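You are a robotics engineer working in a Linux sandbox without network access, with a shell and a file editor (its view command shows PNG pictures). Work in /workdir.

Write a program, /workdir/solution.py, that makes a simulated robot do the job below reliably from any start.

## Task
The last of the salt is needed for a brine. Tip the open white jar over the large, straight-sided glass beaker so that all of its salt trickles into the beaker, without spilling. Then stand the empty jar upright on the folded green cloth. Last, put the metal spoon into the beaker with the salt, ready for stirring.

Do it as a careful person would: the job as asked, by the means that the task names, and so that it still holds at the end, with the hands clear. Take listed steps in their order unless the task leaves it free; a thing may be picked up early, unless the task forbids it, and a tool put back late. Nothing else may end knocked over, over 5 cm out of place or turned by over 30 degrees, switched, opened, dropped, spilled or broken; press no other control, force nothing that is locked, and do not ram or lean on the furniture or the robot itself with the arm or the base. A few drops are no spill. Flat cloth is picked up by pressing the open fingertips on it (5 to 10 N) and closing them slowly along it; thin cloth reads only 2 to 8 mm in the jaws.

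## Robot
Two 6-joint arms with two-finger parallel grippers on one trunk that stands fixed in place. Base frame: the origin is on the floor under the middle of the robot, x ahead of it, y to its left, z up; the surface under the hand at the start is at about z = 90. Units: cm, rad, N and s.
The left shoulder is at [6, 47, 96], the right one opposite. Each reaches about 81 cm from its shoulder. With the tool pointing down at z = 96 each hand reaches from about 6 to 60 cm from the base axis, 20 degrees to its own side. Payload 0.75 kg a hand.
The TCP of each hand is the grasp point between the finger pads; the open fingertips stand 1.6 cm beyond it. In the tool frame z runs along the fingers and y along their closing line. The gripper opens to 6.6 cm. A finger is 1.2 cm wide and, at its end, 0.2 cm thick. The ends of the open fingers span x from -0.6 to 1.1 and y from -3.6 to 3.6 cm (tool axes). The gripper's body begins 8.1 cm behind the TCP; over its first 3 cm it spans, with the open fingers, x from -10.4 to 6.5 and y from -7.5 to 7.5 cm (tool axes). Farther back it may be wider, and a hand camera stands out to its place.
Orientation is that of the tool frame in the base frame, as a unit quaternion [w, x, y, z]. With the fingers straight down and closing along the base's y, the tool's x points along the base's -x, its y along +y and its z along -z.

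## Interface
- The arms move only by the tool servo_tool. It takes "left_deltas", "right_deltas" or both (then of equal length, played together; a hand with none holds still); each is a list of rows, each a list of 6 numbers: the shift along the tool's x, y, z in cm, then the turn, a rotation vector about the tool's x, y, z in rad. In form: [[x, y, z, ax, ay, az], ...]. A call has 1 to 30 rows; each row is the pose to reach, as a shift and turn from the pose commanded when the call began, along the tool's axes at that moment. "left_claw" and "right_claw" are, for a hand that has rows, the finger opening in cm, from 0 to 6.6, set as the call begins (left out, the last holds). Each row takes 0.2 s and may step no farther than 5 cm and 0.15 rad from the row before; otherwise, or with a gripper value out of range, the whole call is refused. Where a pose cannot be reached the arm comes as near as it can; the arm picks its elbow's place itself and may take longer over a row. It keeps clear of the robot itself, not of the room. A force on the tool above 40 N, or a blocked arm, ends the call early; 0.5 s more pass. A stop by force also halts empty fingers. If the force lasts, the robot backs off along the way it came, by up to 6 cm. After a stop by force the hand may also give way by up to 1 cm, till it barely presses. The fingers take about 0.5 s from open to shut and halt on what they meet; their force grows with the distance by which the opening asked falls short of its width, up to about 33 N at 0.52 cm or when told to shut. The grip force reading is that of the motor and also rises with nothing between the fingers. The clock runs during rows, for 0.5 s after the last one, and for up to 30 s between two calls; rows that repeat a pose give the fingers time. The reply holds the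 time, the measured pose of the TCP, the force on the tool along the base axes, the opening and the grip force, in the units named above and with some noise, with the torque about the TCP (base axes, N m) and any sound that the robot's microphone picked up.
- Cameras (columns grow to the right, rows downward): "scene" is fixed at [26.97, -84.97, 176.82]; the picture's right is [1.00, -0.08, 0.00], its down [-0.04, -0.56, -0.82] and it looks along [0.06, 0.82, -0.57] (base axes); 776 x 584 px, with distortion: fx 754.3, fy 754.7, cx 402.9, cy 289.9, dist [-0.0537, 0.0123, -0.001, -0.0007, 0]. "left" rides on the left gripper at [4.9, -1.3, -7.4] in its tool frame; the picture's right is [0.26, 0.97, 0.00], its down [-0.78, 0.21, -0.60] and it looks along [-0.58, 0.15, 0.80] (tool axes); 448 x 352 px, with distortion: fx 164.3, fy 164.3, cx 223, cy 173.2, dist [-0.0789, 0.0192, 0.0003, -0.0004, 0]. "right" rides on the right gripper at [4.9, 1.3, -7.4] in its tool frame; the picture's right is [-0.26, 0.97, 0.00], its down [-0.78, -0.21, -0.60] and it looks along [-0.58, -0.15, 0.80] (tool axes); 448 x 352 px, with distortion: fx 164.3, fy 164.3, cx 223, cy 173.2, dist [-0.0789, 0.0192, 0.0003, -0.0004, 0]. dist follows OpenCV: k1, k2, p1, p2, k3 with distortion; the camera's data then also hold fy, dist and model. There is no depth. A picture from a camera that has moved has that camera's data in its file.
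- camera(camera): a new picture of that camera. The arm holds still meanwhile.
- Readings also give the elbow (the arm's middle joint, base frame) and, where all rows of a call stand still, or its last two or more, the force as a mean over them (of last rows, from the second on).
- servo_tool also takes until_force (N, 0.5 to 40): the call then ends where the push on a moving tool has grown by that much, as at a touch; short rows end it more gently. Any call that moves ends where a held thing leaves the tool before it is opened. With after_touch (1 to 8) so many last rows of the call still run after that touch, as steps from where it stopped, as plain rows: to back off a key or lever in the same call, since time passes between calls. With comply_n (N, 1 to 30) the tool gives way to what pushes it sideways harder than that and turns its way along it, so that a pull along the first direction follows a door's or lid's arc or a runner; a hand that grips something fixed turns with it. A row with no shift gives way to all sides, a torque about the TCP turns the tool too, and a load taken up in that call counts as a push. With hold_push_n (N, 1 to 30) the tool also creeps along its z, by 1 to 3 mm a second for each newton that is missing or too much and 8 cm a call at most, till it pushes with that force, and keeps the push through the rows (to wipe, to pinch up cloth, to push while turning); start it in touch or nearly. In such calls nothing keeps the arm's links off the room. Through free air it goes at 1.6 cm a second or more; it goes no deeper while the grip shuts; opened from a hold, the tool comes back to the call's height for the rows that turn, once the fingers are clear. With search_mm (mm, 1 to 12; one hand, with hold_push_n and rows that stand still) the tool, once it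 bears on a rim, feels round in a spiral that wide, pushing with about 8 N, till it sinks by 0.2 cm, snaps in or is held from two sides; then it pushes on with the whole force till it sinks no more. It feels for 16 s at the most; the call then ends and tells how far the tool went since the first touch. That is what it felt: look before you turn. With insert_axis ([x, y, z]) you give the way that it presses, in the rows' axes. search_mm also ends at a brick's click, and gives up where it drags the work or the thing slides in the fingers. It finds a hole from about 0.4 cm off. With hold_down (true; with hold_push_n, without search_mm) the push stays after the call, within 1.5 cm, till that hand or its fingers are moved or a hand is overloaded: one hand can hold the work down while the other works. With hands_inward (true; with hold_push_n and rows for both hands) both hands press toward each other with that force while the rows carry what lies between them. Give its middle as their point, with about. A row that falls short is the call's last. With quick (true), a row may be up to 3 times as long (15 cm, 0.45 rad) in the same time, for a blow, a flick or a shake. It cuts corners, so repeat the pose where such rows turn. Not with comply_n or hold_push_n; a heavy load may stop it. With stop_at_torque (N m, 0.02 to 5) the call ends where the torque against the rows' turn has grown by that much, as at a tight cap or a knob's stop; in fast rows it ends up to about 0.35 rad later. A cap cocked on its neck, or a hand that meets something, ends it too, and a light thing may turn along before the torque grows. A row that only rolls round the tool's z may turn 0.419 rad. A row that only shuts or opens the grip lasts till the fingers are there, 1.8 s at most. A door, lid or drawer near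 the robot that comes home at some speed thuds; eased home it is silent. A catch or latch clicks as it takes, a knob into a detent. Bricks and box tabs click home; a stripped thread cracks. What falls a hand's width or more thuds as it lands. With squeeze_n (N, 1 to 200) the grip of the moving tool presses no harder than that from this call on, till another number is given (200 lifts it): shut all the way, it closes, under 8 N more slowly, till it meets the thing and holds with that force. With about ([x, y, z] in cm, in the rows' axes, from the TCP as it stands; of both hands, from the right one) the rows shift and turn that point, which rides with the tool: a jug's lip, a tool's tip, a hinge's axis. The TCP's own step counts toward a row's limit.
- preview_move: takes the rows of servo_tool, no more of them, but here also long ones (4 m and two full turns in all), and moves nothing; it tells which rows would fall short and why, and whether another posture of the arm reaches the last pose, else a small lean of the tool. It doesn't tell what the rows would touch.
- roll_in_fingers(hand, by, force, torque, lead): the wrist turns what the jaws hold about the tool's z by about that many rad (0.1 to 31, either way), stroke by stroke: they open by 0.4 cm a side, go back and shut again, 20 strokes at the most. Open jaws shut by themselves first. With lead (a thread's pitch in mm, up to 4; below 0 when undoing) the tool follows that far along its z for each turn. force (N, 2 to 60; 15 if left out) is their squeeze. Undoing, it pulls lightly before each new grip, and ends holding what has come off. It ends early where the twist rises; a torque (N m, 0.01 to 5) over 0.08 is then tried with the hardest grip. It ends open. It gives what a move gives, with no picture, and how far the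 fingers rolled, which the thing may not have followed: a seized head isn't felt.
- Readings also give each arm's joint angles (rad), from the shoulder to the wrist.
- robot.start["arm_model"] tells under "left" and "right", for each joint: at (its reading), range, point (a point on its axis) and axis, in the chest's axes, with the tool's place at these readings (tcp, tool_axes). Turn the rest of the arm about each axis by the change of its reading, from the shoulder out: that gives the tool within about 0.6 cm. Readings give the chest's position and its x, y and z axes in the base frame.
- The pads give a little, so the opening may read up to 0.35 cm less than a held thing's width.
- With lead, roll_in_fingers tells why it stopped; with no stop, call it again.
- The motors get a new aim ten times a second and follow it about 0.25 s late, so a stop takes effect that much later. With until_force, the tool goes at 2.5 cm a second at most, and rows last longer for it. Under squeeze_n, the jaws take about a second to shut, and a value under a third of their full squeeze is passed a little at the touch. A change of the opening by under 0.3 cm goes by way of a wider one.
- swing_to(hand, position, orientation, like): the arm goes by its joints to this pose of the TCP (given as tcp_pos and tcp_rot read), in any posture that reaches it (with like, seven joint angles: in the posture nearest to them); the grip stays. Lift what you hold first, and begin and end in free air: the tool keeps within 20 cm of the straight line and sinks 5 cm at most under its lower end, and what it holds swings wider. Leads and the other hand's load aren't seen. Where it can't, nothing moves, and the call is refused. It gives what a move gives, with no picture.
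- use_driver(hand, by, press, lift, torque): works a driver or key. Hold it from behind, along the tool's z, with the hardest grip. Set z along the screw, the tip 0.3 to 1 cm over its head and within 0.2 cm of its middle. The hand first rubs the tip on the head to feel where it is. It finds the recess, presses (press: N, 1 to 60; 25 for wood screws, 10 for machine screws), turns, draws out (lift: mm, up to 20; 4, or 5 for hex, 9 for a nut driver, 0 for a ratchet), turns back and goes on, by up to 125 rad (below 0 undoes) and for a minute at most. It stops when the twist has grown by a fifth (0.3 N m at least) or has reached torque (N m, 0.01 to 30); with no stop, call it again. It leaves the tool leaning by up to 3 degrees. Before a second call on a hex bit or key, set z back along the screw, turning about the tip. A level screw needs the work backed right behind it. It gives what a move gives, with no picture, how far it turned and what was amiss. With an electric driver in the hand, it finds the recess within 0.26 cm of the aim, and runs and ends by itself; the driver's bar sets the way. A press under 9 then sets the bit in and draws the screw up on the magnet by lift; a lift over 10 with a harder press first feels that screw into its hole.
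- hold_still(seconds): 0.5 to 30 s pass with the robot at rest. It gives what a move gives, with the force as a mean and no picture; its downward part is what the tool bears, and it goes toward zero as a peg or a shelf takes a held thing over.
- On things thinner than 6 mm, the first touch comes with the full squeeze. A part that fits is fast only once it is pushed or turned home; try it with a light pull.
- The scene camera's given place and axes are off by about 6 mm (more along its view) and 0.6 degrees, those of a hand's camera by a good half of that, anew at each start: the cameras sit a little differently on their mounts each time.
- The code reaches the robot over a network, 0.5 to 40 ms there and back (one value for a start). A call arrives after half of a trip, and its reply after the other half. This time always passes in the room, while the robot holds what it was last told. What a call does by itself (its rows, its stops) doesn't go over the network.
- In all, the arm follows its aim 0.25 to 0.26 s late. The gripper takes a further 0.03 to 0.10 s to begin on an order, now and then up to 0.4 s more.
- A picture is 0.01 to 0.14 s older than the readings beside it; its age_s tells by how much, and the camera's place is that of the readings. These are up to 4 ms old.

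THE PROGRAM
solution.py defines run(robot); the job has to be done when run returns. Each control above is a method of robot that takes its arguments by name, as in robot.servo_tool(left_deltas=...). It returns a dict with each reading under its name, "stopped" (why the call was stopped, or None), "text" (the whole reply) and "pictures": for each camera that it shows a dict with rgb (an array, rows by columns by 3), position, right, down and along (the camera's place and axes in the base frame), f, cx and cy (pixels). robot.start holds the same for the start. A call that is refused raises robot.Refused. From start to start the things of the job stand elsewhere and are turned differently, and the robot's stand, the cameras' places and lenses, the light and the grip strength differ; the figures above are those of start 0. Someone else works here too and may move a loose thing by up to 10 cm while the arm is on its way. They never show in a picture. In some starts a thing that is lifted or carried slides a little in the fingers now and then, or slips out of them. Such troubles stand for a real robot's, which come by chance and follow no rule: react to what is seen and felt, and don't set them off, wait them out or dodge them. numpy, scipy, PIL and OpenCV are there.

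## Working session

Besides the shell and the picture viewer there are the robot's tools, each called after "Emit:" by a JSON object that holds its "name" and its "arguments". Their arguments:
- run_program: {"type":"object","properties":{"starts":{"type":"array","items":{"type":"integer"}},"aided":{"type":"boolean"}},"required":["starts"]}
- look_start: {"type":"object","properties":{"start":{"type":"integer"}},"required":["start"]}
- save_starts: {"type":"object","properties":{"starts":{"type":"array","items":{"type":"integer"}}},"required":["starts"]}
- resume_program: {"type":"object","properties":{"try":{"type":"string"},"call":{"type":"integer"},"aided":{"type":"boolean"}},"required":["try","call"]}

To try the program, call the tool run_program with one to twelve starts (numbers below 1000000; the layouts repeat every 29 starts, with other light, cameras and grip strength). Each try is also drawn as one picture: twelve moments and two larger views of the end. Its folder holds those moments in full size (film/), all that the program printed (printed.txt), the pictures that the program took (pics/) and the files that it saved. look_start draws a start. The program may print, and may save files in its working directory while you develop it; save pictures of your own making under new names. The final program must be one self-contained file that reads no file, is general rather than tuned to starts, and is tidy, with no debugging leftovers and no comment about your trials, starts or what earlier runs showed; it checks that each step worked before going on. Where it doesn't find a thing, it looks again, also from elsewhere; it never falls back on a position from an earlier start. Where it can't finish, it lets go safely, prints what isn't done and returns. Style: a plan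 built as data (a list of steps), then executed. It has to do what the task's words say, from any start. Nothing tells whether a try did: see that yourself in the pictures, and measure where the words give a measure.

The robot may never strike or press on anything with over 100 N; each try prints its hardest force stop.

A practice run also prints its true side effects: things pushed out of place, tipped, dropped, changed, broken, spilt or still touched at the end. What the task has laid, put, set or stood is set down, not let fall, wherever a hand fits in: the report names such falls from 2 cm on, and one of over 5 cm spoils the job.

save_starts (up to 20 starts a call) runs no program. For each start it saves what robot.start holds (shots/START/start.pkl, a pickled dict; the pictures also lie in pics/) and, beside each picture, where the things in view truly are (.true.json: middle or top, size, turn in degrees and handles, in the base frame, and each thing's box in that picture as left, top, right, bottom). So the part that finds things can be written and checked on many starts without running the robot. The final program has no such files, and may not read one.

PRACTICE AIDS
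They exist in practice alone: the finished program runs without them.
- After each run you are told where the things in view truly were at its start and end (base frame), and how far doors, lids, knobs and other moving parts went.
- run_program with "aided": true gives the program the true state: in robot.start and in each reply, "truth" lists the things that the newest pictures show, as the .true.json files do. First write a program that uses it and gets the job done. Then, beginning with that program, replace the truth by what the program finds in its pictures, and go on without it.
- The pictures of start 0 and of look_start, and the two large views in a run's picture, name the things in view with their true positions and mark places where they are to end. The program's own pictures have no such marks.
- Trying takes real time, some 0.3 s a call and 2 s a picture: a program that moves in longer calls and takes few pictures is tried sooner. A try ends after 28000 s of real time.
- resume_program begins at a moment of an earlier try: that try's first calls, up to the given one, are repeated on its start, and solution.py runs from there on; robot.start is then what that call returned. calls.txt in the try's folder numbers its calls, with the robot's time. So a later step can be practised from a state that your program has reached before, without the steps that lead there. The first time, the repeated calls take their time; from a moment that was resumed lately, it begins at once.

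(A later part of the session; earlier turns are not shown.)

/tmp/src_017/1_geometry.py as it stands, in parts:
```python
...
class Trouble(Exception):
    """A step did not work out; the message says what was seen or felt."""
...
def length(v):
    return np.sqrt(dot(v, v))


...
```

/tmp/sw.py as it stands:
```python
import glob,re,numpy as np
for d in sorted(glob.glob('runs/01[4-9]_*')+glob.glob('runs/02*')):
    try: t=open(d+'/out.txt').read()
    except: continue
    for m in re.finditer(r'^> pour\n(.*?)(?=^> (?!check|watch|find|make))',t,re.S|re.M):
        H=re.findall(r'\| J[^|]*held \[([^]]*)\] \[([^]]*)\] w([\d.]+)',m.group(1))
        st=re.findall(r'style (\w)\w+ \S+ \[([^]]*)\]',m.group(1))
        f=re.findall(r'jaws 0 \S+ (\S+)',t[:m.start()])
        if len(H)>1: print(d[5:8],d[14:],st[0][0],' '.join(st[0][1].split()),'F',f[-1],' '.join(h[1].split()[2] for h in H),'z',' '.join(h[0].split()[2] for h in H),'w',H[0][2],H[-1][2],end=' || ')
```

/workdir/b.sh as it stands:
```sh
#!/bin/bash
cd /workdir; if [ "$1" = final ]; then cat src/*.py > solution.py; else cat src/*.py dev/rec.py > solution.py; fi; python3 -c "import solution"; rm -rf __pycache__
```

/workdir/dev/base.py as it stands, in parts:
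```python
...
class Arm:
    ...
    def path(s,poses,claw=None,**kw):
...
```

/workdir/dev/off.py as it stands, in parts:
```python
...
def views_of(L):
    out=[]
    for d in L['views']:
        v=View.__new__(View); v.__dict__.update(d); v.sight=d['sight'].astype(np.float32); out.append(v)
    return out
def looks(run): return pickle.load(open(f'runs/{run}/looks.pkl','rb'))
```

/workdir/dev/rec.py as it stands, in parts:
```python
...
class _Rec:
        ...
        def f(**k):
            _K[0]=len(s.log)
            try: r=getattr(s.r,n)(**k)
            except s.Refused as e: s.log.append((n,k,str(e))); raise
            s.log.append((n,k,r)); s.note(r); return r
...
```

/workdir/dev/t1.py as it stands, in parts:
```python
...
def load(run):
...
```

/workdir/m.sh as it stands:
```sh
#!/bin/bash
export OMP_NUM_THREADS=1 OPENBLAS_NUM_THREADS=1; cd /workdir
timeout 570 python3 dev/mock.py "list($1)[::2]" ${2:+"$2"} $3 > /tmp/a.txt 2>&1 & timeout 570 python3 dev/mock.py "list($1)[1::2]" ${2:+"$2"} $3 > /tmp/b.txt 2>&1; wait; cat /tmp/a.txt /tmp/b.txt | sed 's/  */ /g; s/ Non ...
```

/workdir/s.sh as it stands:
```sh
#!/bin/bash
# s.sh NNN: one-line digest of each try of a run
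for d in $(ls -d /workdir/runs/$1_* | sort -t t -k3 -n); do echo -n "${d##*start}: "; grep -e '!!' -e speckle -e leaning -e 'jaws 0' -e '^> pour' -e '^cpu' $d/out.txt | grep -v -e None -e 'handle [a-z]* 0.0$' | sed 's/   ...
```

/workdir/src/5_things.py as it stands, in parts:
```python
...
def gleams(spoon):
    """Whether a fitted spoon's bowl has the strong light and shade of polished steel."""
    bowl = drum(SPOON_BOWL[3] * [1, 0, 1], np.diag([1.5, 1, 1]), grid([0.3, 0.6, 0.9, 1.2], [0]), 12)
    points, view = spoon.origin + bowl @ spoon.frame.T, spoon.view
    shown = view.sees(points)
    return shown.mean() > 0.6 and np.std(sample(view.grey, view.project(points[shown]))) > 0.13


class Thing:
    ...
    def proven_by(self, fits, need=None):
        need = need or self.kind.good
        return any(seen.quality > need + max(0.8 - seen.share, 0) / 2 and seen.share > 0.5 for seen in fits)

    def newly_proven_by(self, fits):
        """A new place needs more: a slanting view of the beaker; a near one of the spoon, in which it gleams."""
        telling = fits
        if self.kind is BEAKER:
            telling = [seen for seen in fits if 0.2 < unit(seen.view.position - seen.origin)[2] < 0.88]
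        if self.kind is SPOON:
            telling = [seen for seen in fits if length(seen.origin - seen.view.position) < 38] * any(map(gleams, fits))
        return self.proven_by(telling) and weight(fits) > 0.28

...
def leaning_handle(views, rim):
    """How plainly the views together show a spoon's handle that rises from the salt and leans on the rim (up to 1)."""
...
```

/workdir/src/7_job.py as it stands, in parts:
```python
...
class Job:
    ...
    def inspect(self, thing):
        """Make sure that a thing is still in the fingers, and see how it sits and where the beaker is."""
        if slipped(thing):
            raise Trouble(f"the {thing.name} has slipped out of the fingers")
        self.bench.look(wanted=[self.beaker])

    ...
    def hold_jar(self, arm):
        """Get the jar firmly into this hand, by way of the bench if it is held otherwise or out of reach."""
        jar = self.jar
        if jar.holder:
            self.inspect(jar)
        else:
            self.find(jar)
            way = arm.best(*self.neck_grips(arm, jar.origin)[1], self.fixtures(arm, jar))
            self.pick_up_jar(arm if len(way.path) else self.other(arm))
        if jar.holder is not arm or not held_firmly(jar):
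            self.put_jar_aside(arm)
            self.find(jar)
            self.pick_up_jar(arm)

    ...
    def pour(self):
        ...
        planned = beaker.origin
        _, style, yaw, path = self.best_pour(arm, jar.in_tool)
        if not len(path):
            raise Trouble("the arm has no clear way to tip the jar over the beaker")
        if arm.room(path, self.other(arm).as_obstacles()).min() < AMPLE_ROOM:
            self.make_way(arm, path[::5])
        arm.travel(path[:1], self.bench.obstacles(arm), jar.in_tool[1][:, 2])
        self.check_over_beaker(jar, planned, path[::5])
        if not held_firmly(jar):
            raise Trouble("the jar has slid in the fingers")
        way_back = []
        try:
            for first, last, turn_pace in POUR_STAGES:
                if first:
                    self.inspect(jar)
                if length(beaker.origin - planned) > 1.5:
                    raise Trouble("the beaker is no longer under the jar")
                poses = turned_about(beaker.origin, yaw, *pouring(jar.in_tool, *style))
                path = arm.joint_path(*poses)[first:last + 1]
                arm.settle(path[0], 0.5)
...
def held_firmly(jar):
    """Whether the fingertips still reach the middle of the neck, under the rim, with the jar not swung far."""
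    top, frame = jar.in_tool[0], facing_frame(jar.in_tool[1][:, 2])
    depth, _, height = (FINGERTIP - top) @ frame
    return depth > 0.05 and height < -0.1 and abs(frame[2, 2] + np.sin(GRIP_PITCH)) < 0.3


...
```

```bash
cd /workdir && sed -i 's/if len(H)>1:/if len(H)>1 and st and f:/; s/01\[4-9\]/01[5-9]/' /tmp/sw.py && python3 /tmp/sw.py | sed 's/\b0\././g' | cut -c1-9000
```

```text
017 31 l -1. .35 . F 20.9 -.17 -.17 -.14 z 1.02 .85 1.03 w 6.07 6.06 || 017 34 r -1. .52 . F 30.2 -.16 -.16 -.16 z .77 .74 .74 w 5.96 5.94 || 017 34 r -1. .52 . F 29.9 -.14 -.14 -.16 z .85 .85 .78 w 5.91 5.91 || 017 40 r 1. .52 . F 22.9 -.15 -.24 -.22 z 1.08 .85 .94 w 6.14 6.13 || 017 41 r -1. .52 . F 26.6 -.15 -.24 -.25 z 1.05 .9 .86 w 5.94 5.93 || 017 43 l -1. .52 . F 29.1 -.16 -.13 -.21 -.19 z .87 1.02 .79 .89 w 5.96 5.92 || 017 47 l 1. .52 . F 20.5 -.18 -.23 -.21 z .76 .87 .91 w 5.93 5.92 || 017 50 l -1. .52 . F 33.1 -.14 -.13 -.13 z 1.1 1.1 1.1 w 5.96 5.94 || 017 51 l 1. .52 . F 30.8 -.17 -.18 -.13 z .81 .9 1.05 w 6.04 6.05 || 017 52 l 1. .35 . F 26.6 -.14 -.21 -.17 z .95 .97 .7 w 6.05 6.06 || 017 53 l -1. .52 . F 33.2 -.14 -.16 -.19 z 1.03 .81 .69 w 5.96 5.96 || 017 54 l 1. .35 . F 33.1 -.15 -.15 -.17 z .93 1.02 .91 w 6.11 6.09 || 017 55 l -1. .52 . F 32.9 -.13 -.16 -.15 z 1.19 .94 1.01 w 6.04 6.03 || 019 12 r -1. .52 . F 22.2 -.13 -.12 -.12 z 1.13 1.46 1.46 w 5.96 5.93 || 019 13 l -1. .52 . F 22.0 -.15 -.15 -.14 z .91 .98 1.02 w 5.93 5.93 || 019 17 l -1. .52 . F 27.4 -.14 -.13 -.19 z .99 1. .76 w 6.14 6.14 || 019 18 l 1. .52 . F 33.0 -.12 -.13 -.15 z .84 .88 .86 w 6.15 6.14 || 019 43 l -1. .35 . F 29.1 -.14 -.15 -.16 z .95 .9 .8 w 6.03 6.03 || 019 48 l -1. .52 . F 33.1 -.16 -.16 -.15 z .92 .85 .99 w 5.98 5.94 || 019 56 l 1. .52 . F 26.8 -.15 -.17 -.15 z .96 1.02 .87 w 6.13 6.12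 || 019 57 l 1. .52 . F 25.8 -.15 -.17 -.14 z .78 .7 .94 w 5.97 5.97 || 020 1 l -1. .52 . F 32.5 -.11 -.11 -.13 z .94 .93 .85 w 6.07 6.06 || 020 13 l -1. .52 . F 22.6 -.13 -.17 -.15 z 1.06 .9 .85 w 5.98 5.93 || 020 14 l 1. .35 . F 30.9 -.1 -.1 -.14 z 1.02 1.05 .86 w 6.01 6.01 || 020 15 l -1. .52 . F 31.0 -.12 -.14 -.22 z 1.01 1.06 1.2 w 6.13 5.94 || 020 22 l 1. .52 . F 33.0 -.14 -.13 -.13 z .81 .88 .94 w 6.03 6.02 || 020 23 l -1. .35 . F 33.0 -.17 -.17 -.16 z .74 .68 .77 w 5.97 5.95 || 020 24 l -1. .52 . F 27.0 -.13 -.14 -.15 z 1.09 .91 .9 w 5.97 5.92 || 020 25 l -1. .35 . F 20.3 -.11 -.13 -.14 z 1.03 .98 .95 w 6.11 6.09 || 020 26 l -1. .52 . F 33.4 -.15 -.16 -.16 z .97 .89 .89 w 5.96 5.97 || 020 28 l 1. .52 . F 33.2 -.16 -.16 -.18 z .86 .86 .94 w 5.95 5.94 || 020 39 l -1. .52 . F 21.0 -.14 -.12 -.15 z 1.05 1.18 1.02 w 6.01 5.95 || 020 57 l 1. .52 . F 25.7 -.13 -.14 -.15 z 1.03 1.04 .93 w 6.04 5.96 || 021 100 l -1. .52 . F 33.1 -.14 -.14 -.14 z 1.04 .88 1. w 5.92 5.91 || 021 101 l -1. .35 . F 33.1 -.15 -.15 -.15 z .8 .83 .83 w 6.04 5.99 || 021 102 l -1. .52 . F 28.6 -.11 -.1 -.12 z 1.1 1.14 1.01 w 6.15 6.12 || 021 103 r -1. .52 . F 22.9 -.15 -.13 -.11 z 1.02 1.18 1.19 w 6.12 6.09 || 021 104 l -1. .52 . F 33.5 -.14 -.14 -.14 z .89 .89 .89 w 6.16 6.14 || 021 105 l 1. .52 . F 33.2 -.15 -.15 -.12 z .88 .94 1.07 w 5.95 5.95 || 021 106 l -1. .52 . F 32.5 -.13 -.14 -.15 z .93 1.01 .91 w 5.98 5.99 || 021 107 l 1. .35 . F 26.6 -.15 -.13 -.14 z .82 .97 .93 w 5.92 5.94 || 021 108 l -1. .52 . F 32.6 -.14 -.14 -.13 z .93 .96 .94 w 5.97 5.95 || 021 109 l -1. .52 . F 20.9 -.1 -.56 z 1.08 1.22 w 6.05 5.95 || 021 109 l -1. .52 . F 20.5 -.14 -.12 -.13 z .99 1.06 1.15 w 6.13 6.15 || 021 110 l -1. .35 . F 33.1 -.14 -.09 -.11 z .99 1.23 1.19 w 6.03 6.05 || 021 111 l -1. .52 . F 32.9 -.12 -.15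 -.13 z .97 .91 1.04 w 5.96 5.94 || 
```

```bash
cd /workdir && python3 - <<'E'
import sys; sys.path.insert(0,'dev'); from ed import *
sub('7','''        if not held_firmly(jar):
            raise Trouble("the jar has slid in the fingers")
        way_back = []
''','''        way_back = []
''')
sub('7','''                    self.inspect(jar)
                if length(beaker.origin - planned) > 1.5:
''','''                    self.inspect(jar)
                if not held_firmly(jar):
                    raise Trouble("the jar has slid in the fingers")
                if length(beaker.origin - planned) > 1.5:
''')
sub('5','''        """A new place needs more: a slanting view of the beaker; a near one of the spoon, in which it gleams."""
''','''        """A new place needs more: a slanting view of the beaker; a near view of the spoon, or two, and its gleam."""
''')
sub('5','''            telling = [seen for seen in fits if length(seen.origin - seen.view.position) < 38] * any(map(gleams, fits))
''','''            twice = sum(self.proven_by([seen]) for seen in fits) > 1
            telling = [seen for seen in fits if twice or length(seen.origin - seen.view.position) < 38]
            telling *= any(map(gleams, fits))
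''')
E
./b.sh; cat dev/off.py; cat dev/mkdata.py; ls data | wc -l; ls data | tr '\n' ' '; cat dev/ev4.py dev/ev5.py | head -60
```

```text
import sys,pickle,glob,time; sys.path.insert(0,'dev')
from viz import tile,zoom
exec(''.join(open(f).read() for f in sorted(glob.glob(__import__('os').environ.get('SRC','src')+'/*.py'))))
np.set_printoptions(suppress=True,precision=2,linewidth=200)
def overlay(v,outs,S=2,pad=None,cols=((0,255,0),(255,0,255),(0,200,255),(255,255,0)),mask=False):
    im=v.rgb.copy()
    if mask: im[v.sight<200,2]=160
    im=cv2.resize(im,None,fx=S,fy=S,interpolation=cv2.INTER_CUBIC); A=[]
    for k,o in enumerate(outs):
        U,_,_,sh=v.trace(o); A.append(U[sh])
        for u in U[sh]: cv2.circle(im,(int((u[0]+.5)*S),int((u[1]+.5)*S)),1,cols[k%4],-1)
    if pad and len(np.vstack(A)):
        U=np.vstack(A); l,t=np.maximum((U.min(0)-pad)*S,0).astype(int); r,b=((U.max(0)+pad)*S).astype(int); im=im[t:b,l:r]
    return im
def views_of(L):
    out=[]
    for d in L['views']:
        v=View.__new__(View); v.__dict__.update(d); v.sight=d['sight'].astype(np.float32); out.append(v)
    return out
def looks(run): return pickle.load(open(f'runs/{run}/looks.pkl','rb'))
# distinct views with the true places, from the replayed runs
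exec(open('dev/off.py').read()); import os
n=0
for f in sorted(glob.glob('runs/*/looks.pkl')):
    run=f.split('/')[1]
    if os.path.exists(f'data/{run}.pkl') or run[:3]<'011' and run not in('008_start19','009_start2') or run in('011_start0','011_start8'): continue
    D=[]; last={}; Ls=looks(run)
    for i,L in enumerate(Ls):
        if 'large beaker' not in L['truth']: continue
        for d in L['views']:
            c=d['camera']
            if c=='scene':
                if i and i%6!=2: continue
            elif any(length(d['position']-p)<4 for p in last.get(c,[])[-3:]): continue
            last.setdefault(c,[]).append(d['position'])
            D.append(dict(run=run,i=i,k=L['k'],view=d,things=L['things'],cloth=L['cloth'],truth={k:(np.array(L['truth'][t]['centre']),L['truth'][t].get('yaw')) for k,t in dict(jar='salt jar',beaker='large beaker',spoon='sample spoon',balance='analytical balance').items() if t in L['truth']}))
    pickle.dump(D,open(f'data/{run}.pkl','wb')); n+=len(D)
print(n)
34
008_start19.pkl 009_start2.pkl 011_start4.pkl 012_start0.pkl 012_start7.pkl 012_start8.pkl 013_start10.pkl 013_start16.pkl 013_start20.pkl 013_start3.pkl 014_start30.pkl 014_start31.pkl 014_start33.pkl 014_start34.pkl 014_start35.pkl 014_start38.pkl 014_start40.pkl 014_start41.pkl 014_start42.pkl 014_start43.pkl 014_start44.pkl 014_start46.pkl 017_start31.pkl 017_start34.pkl 017_start40.pkl 017_start41.pkl 017_start43.pkl 017_start47.pkl 017_start50.pkl 017_start51.pkl 017_start52.pkl 017_start53.pkl 017_start54.pkl 017_start55.pkl # place_held on recorded looks
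exec(open('dev/off.py').read()); import multiprocessing as mp; from types import SimpleNamespace as NS
def job(run):
    cv2.setNumThreads(1); R=[]; cur={}
    for L in looks(run):
        for name,kind,tn,dz in(('jar',JAR,'salt jar',-4.15),('spoon',SPOON,'sample spoon',.7)):
            side=L['things'][name][2]
            if not side: cur.pop(name,0); continue
            if name not in sys.argv[1]: continue
            b=Bench.__new__(Bench); b.views=views_of(L); th=Thing(kind); b.jar=th if name=='jar' else None
            th.holder=NS(side=side,pose=L['poses'][side],width=L['widths'][side] if 'widths' in L else 1); th.in_tool=cur.get(name,L['before'][name]) if 'before' in L else None
            if th.in_tool is None: continue
            for v in b.views:
                v.softened={}
                if name=='jar':
                    far=length(L['things']['jar'][0]-3.8*L['things']['jar'][1][:,2]-v.position); v.sight[(abs(v.sight-far)<1.5)|(cv2.dilate(v.red,np.ones((5,5)))>.25)]=300
            g=th.in_tool; b.place_held(th); cur[name]=th.in_tool; e=th.origin+dz*th.frame[:,2]-L['truth'][tn]['centre']
            be=level(L['things']['beaker'][0]-L['truth']['large beaker']['centre']); e-=be*(length(be)<1.5)
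            R.append((name,length(e),f"{run[:3]}_{run[9:]}#{L['k']} e{length(e):.1f} sw{np.arccos(min(1,g[1][:,0]@th.in_tool[1][:,0])):.1f} w{th.holder.width} f{np.sign(g[1][0,0]):.0f}"))
    return R
with mp.Pool(2,maxtasksperchild=1) as p: R=sum(p.map(job,[f[5:-4] for f in sorted(glob.glob('data/*.pkl'))],1),[])
for n in('jar','spoon'):
    r=sorted([x for x in R if x[0]==n],key=lambda x:-x[1])
    if r: print(n,len(r),np.percentile([x[1] for x in r],[50,75,90]),' | '.join(x[2] for x in r[:(4 if n=='jar' else 16)]))
# held spoon: errors of the seating search over whole holds
import sys,glob; exec(open('dev/off.py').read())
from types import SimpleNamespace as NS
def mk(d):
    v=View.__new__(View); v.__dict__.update(d); v.sight=d['sight'].astype(np.float32); v.sight[v.sight==255]=300; v.softened={}; return v
src=__import__('inspect'); code=open('src/5_things.py').read(); i=code.index('    def seat('); code=__import__('textwrap').dedent(code[i:code.index('    def hide_behind(self, thing)')])
code=__import__('re').sub(r'-0.0\d \* np.hypot','-PRI[0] * np.hypot',code).replace('    return score[best]','    PV[0]=proven[best]; return score[best]'); exec(code); Bench.seat=seat; PRI=[0]; PV=[0]
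CF=[(.02,1.5,51),(.02,.48,17),(.04,.48,17),(.07,.48,17),(9,.48,17)]
res=[]
for f in sorted(glob.glob('runs/0[12]*/looks.pkl'))[int(sys.argv[1])::2]:
    cur=None
    for L in pickle.load(open(f,'rb')):
        o,fr,side,it=L['things']['spoon']
        if not side or 'before' not in L: cur=None; continue
        cur=cur or [L['before']['spoon']]*len(CF); b=Bench.__new__(Bench); b.views=[mk(d) for d in L['views']]; e=[]; pv=[]
        for n,(p,sw,c) in enumerate(CF):
            b.jar=None; th=Thing(SPOON); th.in_tool=cur[n]; th.holder=NS(side=side,width=L['widths'][side],pose=L['poses'][side]); PRI[0]=p; SEATING['spoon'][0]=(1.5,sw,c,1)
            b.place_held(th); cur[n]=th.in_tool; T=L['truth']
            bias=level(L['things']['beaker'][0]-T['large beaker']['centre']); bias*=length(bias)<1.6
            e.append(length(th.origin+.7*th.frame[:,2]-T['sample spoon']['centre']-bias)); pv.append(PV[0])
        res.append((f[5:-10],L['k'],L['widths'][side],e,pv))
pickle.dump(res,open(f'/tmp/ev5_{sys.argv[1]}.pkl','wb'))
```

```bash
cd /workdir && export OMP_NUM_THREADS=1 OPENBLAS_NUM_THREADS=1; timeout 575 python3 dev/ev3.py spoon 4
```

```text
[(('known', 'WRONG'), 1), (('known', 'none'), 45), (('known', 'ok'), 127), (('new', 'WRONG'), 2), (('new', 'none'), 92), (('new', 'ok'), 79), (('stale', 'WRONG'), 1), (('stale', 'none'), 98), (('stale', 'ok'), 74)] first look Counter({'ok': 7, 'none': 2})
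new 014_40#209 e5.5 l0.54/0.6 r0.60/0.5 | known 014_40#209 e5.3 l0.59/0.6 r0.62/0.5 | new 017_54#19 e8.4 l0.53/1.0 r0.57/0.5 | stale 017_54#19 e7.9 l0.64/1.0
```

```bash
cd /workdir && cat dev/replay.py; ./s.sh 021; ls runs/02*/looks.pkl
```

```text
# replays a run with its own solution.py and stores every look's views (as the spoon search would get them)
import sys,pickle,os,contextlib,io
run=sys.argv[1]; src=open(run+'/solution.py').read().split('# ---- recorder')[0]; G={}; exec(src,G); np=G['np']
log=pickle.load(open(run+'/log.pkl','rb')); T={}; OUT=[]
class R:
    class Refused(Exception): pass
    start=log[0][2]; k=0
    def __getattr__(s,n):
        def f(**a):
            s.k+=1; assert log[s.k][0]==n and s.k<int((sys.argv+[9999])[2]); r=log[s.k][2]
            if isinstance(r,str): raise s.Refused(r)
            T.update({t['name']:t for t in r.get('truth') or []}); return r
        return f
r=R(); T.update({t['name']:t for t in r.start.get('truth') or []}); B=G['Bench']; look=B.look
def hooked(b,*a,**k):
    before={t.name:t.in_tool for t in b.things}; look(b,*a,**k)
    OUT.append(dict(k=r.k,truth=dict(T),cloth=b.cloth.origin,before=before,widths={s:x.width for s,x in b.arms.items()},things={t.name:(t.origin,t.frame,t.holder and t.holder.side,t.in_tool) for t in b.things},poses={s:x.pose for s,x in b.arms.items()},
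        views=[dict(camera=v.camera,rgb=v.rgb,focal=v.focal,distortion=v.distortion,lens=v.lens,position=v.position,axes=v.axes,sight=np.minimum(v.sight,255).astype(np.uint8)) for v in b.views]))
B.look=hooked
try:
    with contextlib.redirect_stdout(io.StringIO()): G['run'](r)
except Exception as e: print('ended',repr(e)[:80])
pickle.dump(OUT,open(run+'/looks.pkl','wb')); print(run,len(OUT),r.k,len(log))
100: w5.95 P sps7.84 nw nw nw spl0.8 w0.51 w0.68 hh0.54 cpu54 
101: w6.04 P spr8.12 spl0.92 w0.57 !stop 11 (right hand): the held thing left the too w0.5 !stop 8 (right hand): the held thing left the tool !right hand has no room to draw back w0.19 w0.61 !stop 9 (left hand): the held thing left the tool; w0.65 hh0.59 cpu67 
102: w6.15 P spr4.1 spl1.15 !spoon is nowhere to be seen !spoon is nowhere to be seen !spoon is nowhere to be seen w0.69 !stop 9 (left hand): the held thing left the tool; w0.66 hh0.47 hh0.43 hh0.39 hh0.43 hh0.43 hh0.45 hh0.35 hh0.46 hh0.43 hh0.36 hh0.4 hh0.41 hh0.42 hh0.34 cpu195 
103: w6.13 P spl6.91 w6.06 !stop 11 (left hand): the held thing left the tool w5.97 spl0.87 w0.45 w0.68 hh0.69 cpu46 
104: w6.12 P sps9.76 spl0.77 w0.69 hh0.73 cpu23 
105: w5.95 P spr4.22 spl0.91 w0.7 hh0.63 cpu27 
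106: w5.98 P sps10.19 spl0.89 w0.69 hh0.61 cpu24 
107: !beaker moved w6.14 P !stop 4 (left hand): the held thing left the tool; w5.92 P spr5.9 spl0.85 w0.65 !stop 9 (right hand): the held thing left the tool w0.56 !stop 9 (right hand): the held thing left the tool w0.44 w0.7 hh0.75 cpu59 
108: w5.97 P sps8.89 spl1.05 w0.19 w0.67 hh0.54 cpu48 
109: w6.05 P !left arm can't follow that path w6.14 P sps6.88 spl0.82 w0.7 hh0.71 cpu49 
110: w6.04 P sps9.52 spl0.79 w0.57 w0.68 hh0.69 cpu40 
111: w5.97 P spr6.46 spl0.8 w0.68 hh0.72 cpu31 
runs/020_start1/looks.pkl
runs/020_start13/looks.pkl
runs/020_start14/looks.pkl
runs/020_start15/looks.pkl
runs/020_start22/looks.pkl
runs/020_start23/looks.pkl
runs/020_start24/looks.pkl
runs/020_start25/looks.pkl
runs/020_start26/looks.pkl
runs/020_start28/looks.pkl
runs/020_start39/looks.pkl
runs/020_start57/looks.pkl
runs/021_start102/looks.pkl
```

```bash
cd /workdir && export OMP_NUM_THREADS=1 OPENBLAS_NUM_THREADS=1; (for s in 100 101 103 104 105; do python3 dev/replay.py runs/021_start$s; done) & (for s in 106 107 108 109 110 111; do python3 dev/replay.py runs/021_start$s; done); wait
```

```text
runs/021_start106 21 121 122
runs/021_start100 33 190 191
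runs/021_start107 42 270 271
runs/021_start101 40 267 268
runs/021_start108 29 170 171
runs/021_start103 42 232 233
runs/021_start109 41 221 222
runs/021_start104 22 126 127
runs/021_start110 30 180 181
runs/021_start105 21 117 118
runs/021_start111 30 161 162
```

```bash
cd /workdir && export OMP_NUM_THREADS=1 OPENBLAS_NUM_THREADS=1; cat > dev/ev6.py <<'E'
# leaning_handle: all views, best pair, best single
exec(open('dev/off.py').read()); import multiprocessing as mp
def job(f):
    cv2.setNumThreads(1); R=[]; Ls=pickle.load(open(f,'rb')); run=f[5:-10]
    if 'Done' not in open(f'runs/{run}/printed.txt').read(): return R
    held=[i for i,L in enumerate(Ls) if L['things']['spoon'][2]]
    if not held: return R
    for i,L in enumerate(Ls):
        rim=L['things']['beaker'][0]
        if rim is None or i in held or len(L['views'])!=3 or L['things']['jar'][2]: continue
        V=views_of(L)
        for v in V: v.sight[v.sight==255]=300
        R.append((i>held[-1],leaning_handle(V,rim),max(leaning_handle(p,rim) for p in itertools.combinations(V,2)),max(leaning_handle([v],rim) for v in V),f"{run}#{L['k']}"))
    return R
with mp.Pool(2,maxtasksperchild=1) as p: R=sum(p.map(job,sorted(glob.glob('runs/01[7-9]*/looks.pkl')+glob.glob('runs/02*/looks.pkl')),1),[])
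pickle.dump(R,open('/tmp/ev6.pkl','wb'))
P=np.array([r[1:4] for r in R if r[0]]); N=np.array([r[1:4] for r in R if not r[0]]); print(len(P),len(N))
print('pos',np.percentile(P,[0,10,25,50],axis=0).T); print('neg',np.percentile(N,[50,90,99,100],axis=0).T)
print([ (r[4],np.round(r[1:4],2)) for r in sorted([r for r in R if not r[0]],key=lambda r:-r[2])[:5]])
print([ np.round(r[1:4],2) for r in R if r[0] and '102' in r[4]])
E
timeout 570 python3 dev/ev6.py
```

```text
52 382
pos [[0.34 0.41 0.46 0.62]
 [0.34 0.46 0.54 0.62]
 [0.34 0.43 0.53 0.56]]
neg [[0.28 0.35 0.44 0.5 ]
 [0.33 0.42 0.52 0.54]
 [0.33 0.41 0.52 0.54]]
[('017_start47#68', array([0.41, 0.54, 0.54])), ('017_start47#73', array([0.41, 0.54, 0.54])), ('021_start106#19', array([0.46, 0.53, 0.53])), ('017_start47#80', array([0.35, 0.53, 0.53])), ('020_start1#17', array([0.44, 0.52, 0.48]))]
[array([0.47, 0.57, 0.55]), array([0.43, 0.51, 0.52]), array([0.39, 0.46, 0.4 ]), array([0.43, 0.52, 0.52]), array([0.43, 0.5 , 0.48]), array([0.45, 0.53, 0.53]), array([0.35, 0.42, 0.38]), array([0.46, 0.54, 0.55]), array([0.43, 0.55, 0.55]), array([0.36, 0.43, 0.43]), array([0.4 , 0.41, 0.41]), array([0.41, 0.41, 0.4 ]), array([0.42, 0.46, 0.46]), array([0.34, 0.34, 0.34])]
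```

```bash
cd /workdir && ./b.sh && ./m.sh 'range(29)' '[None,1]' | tail
```

```text
(no output)
```

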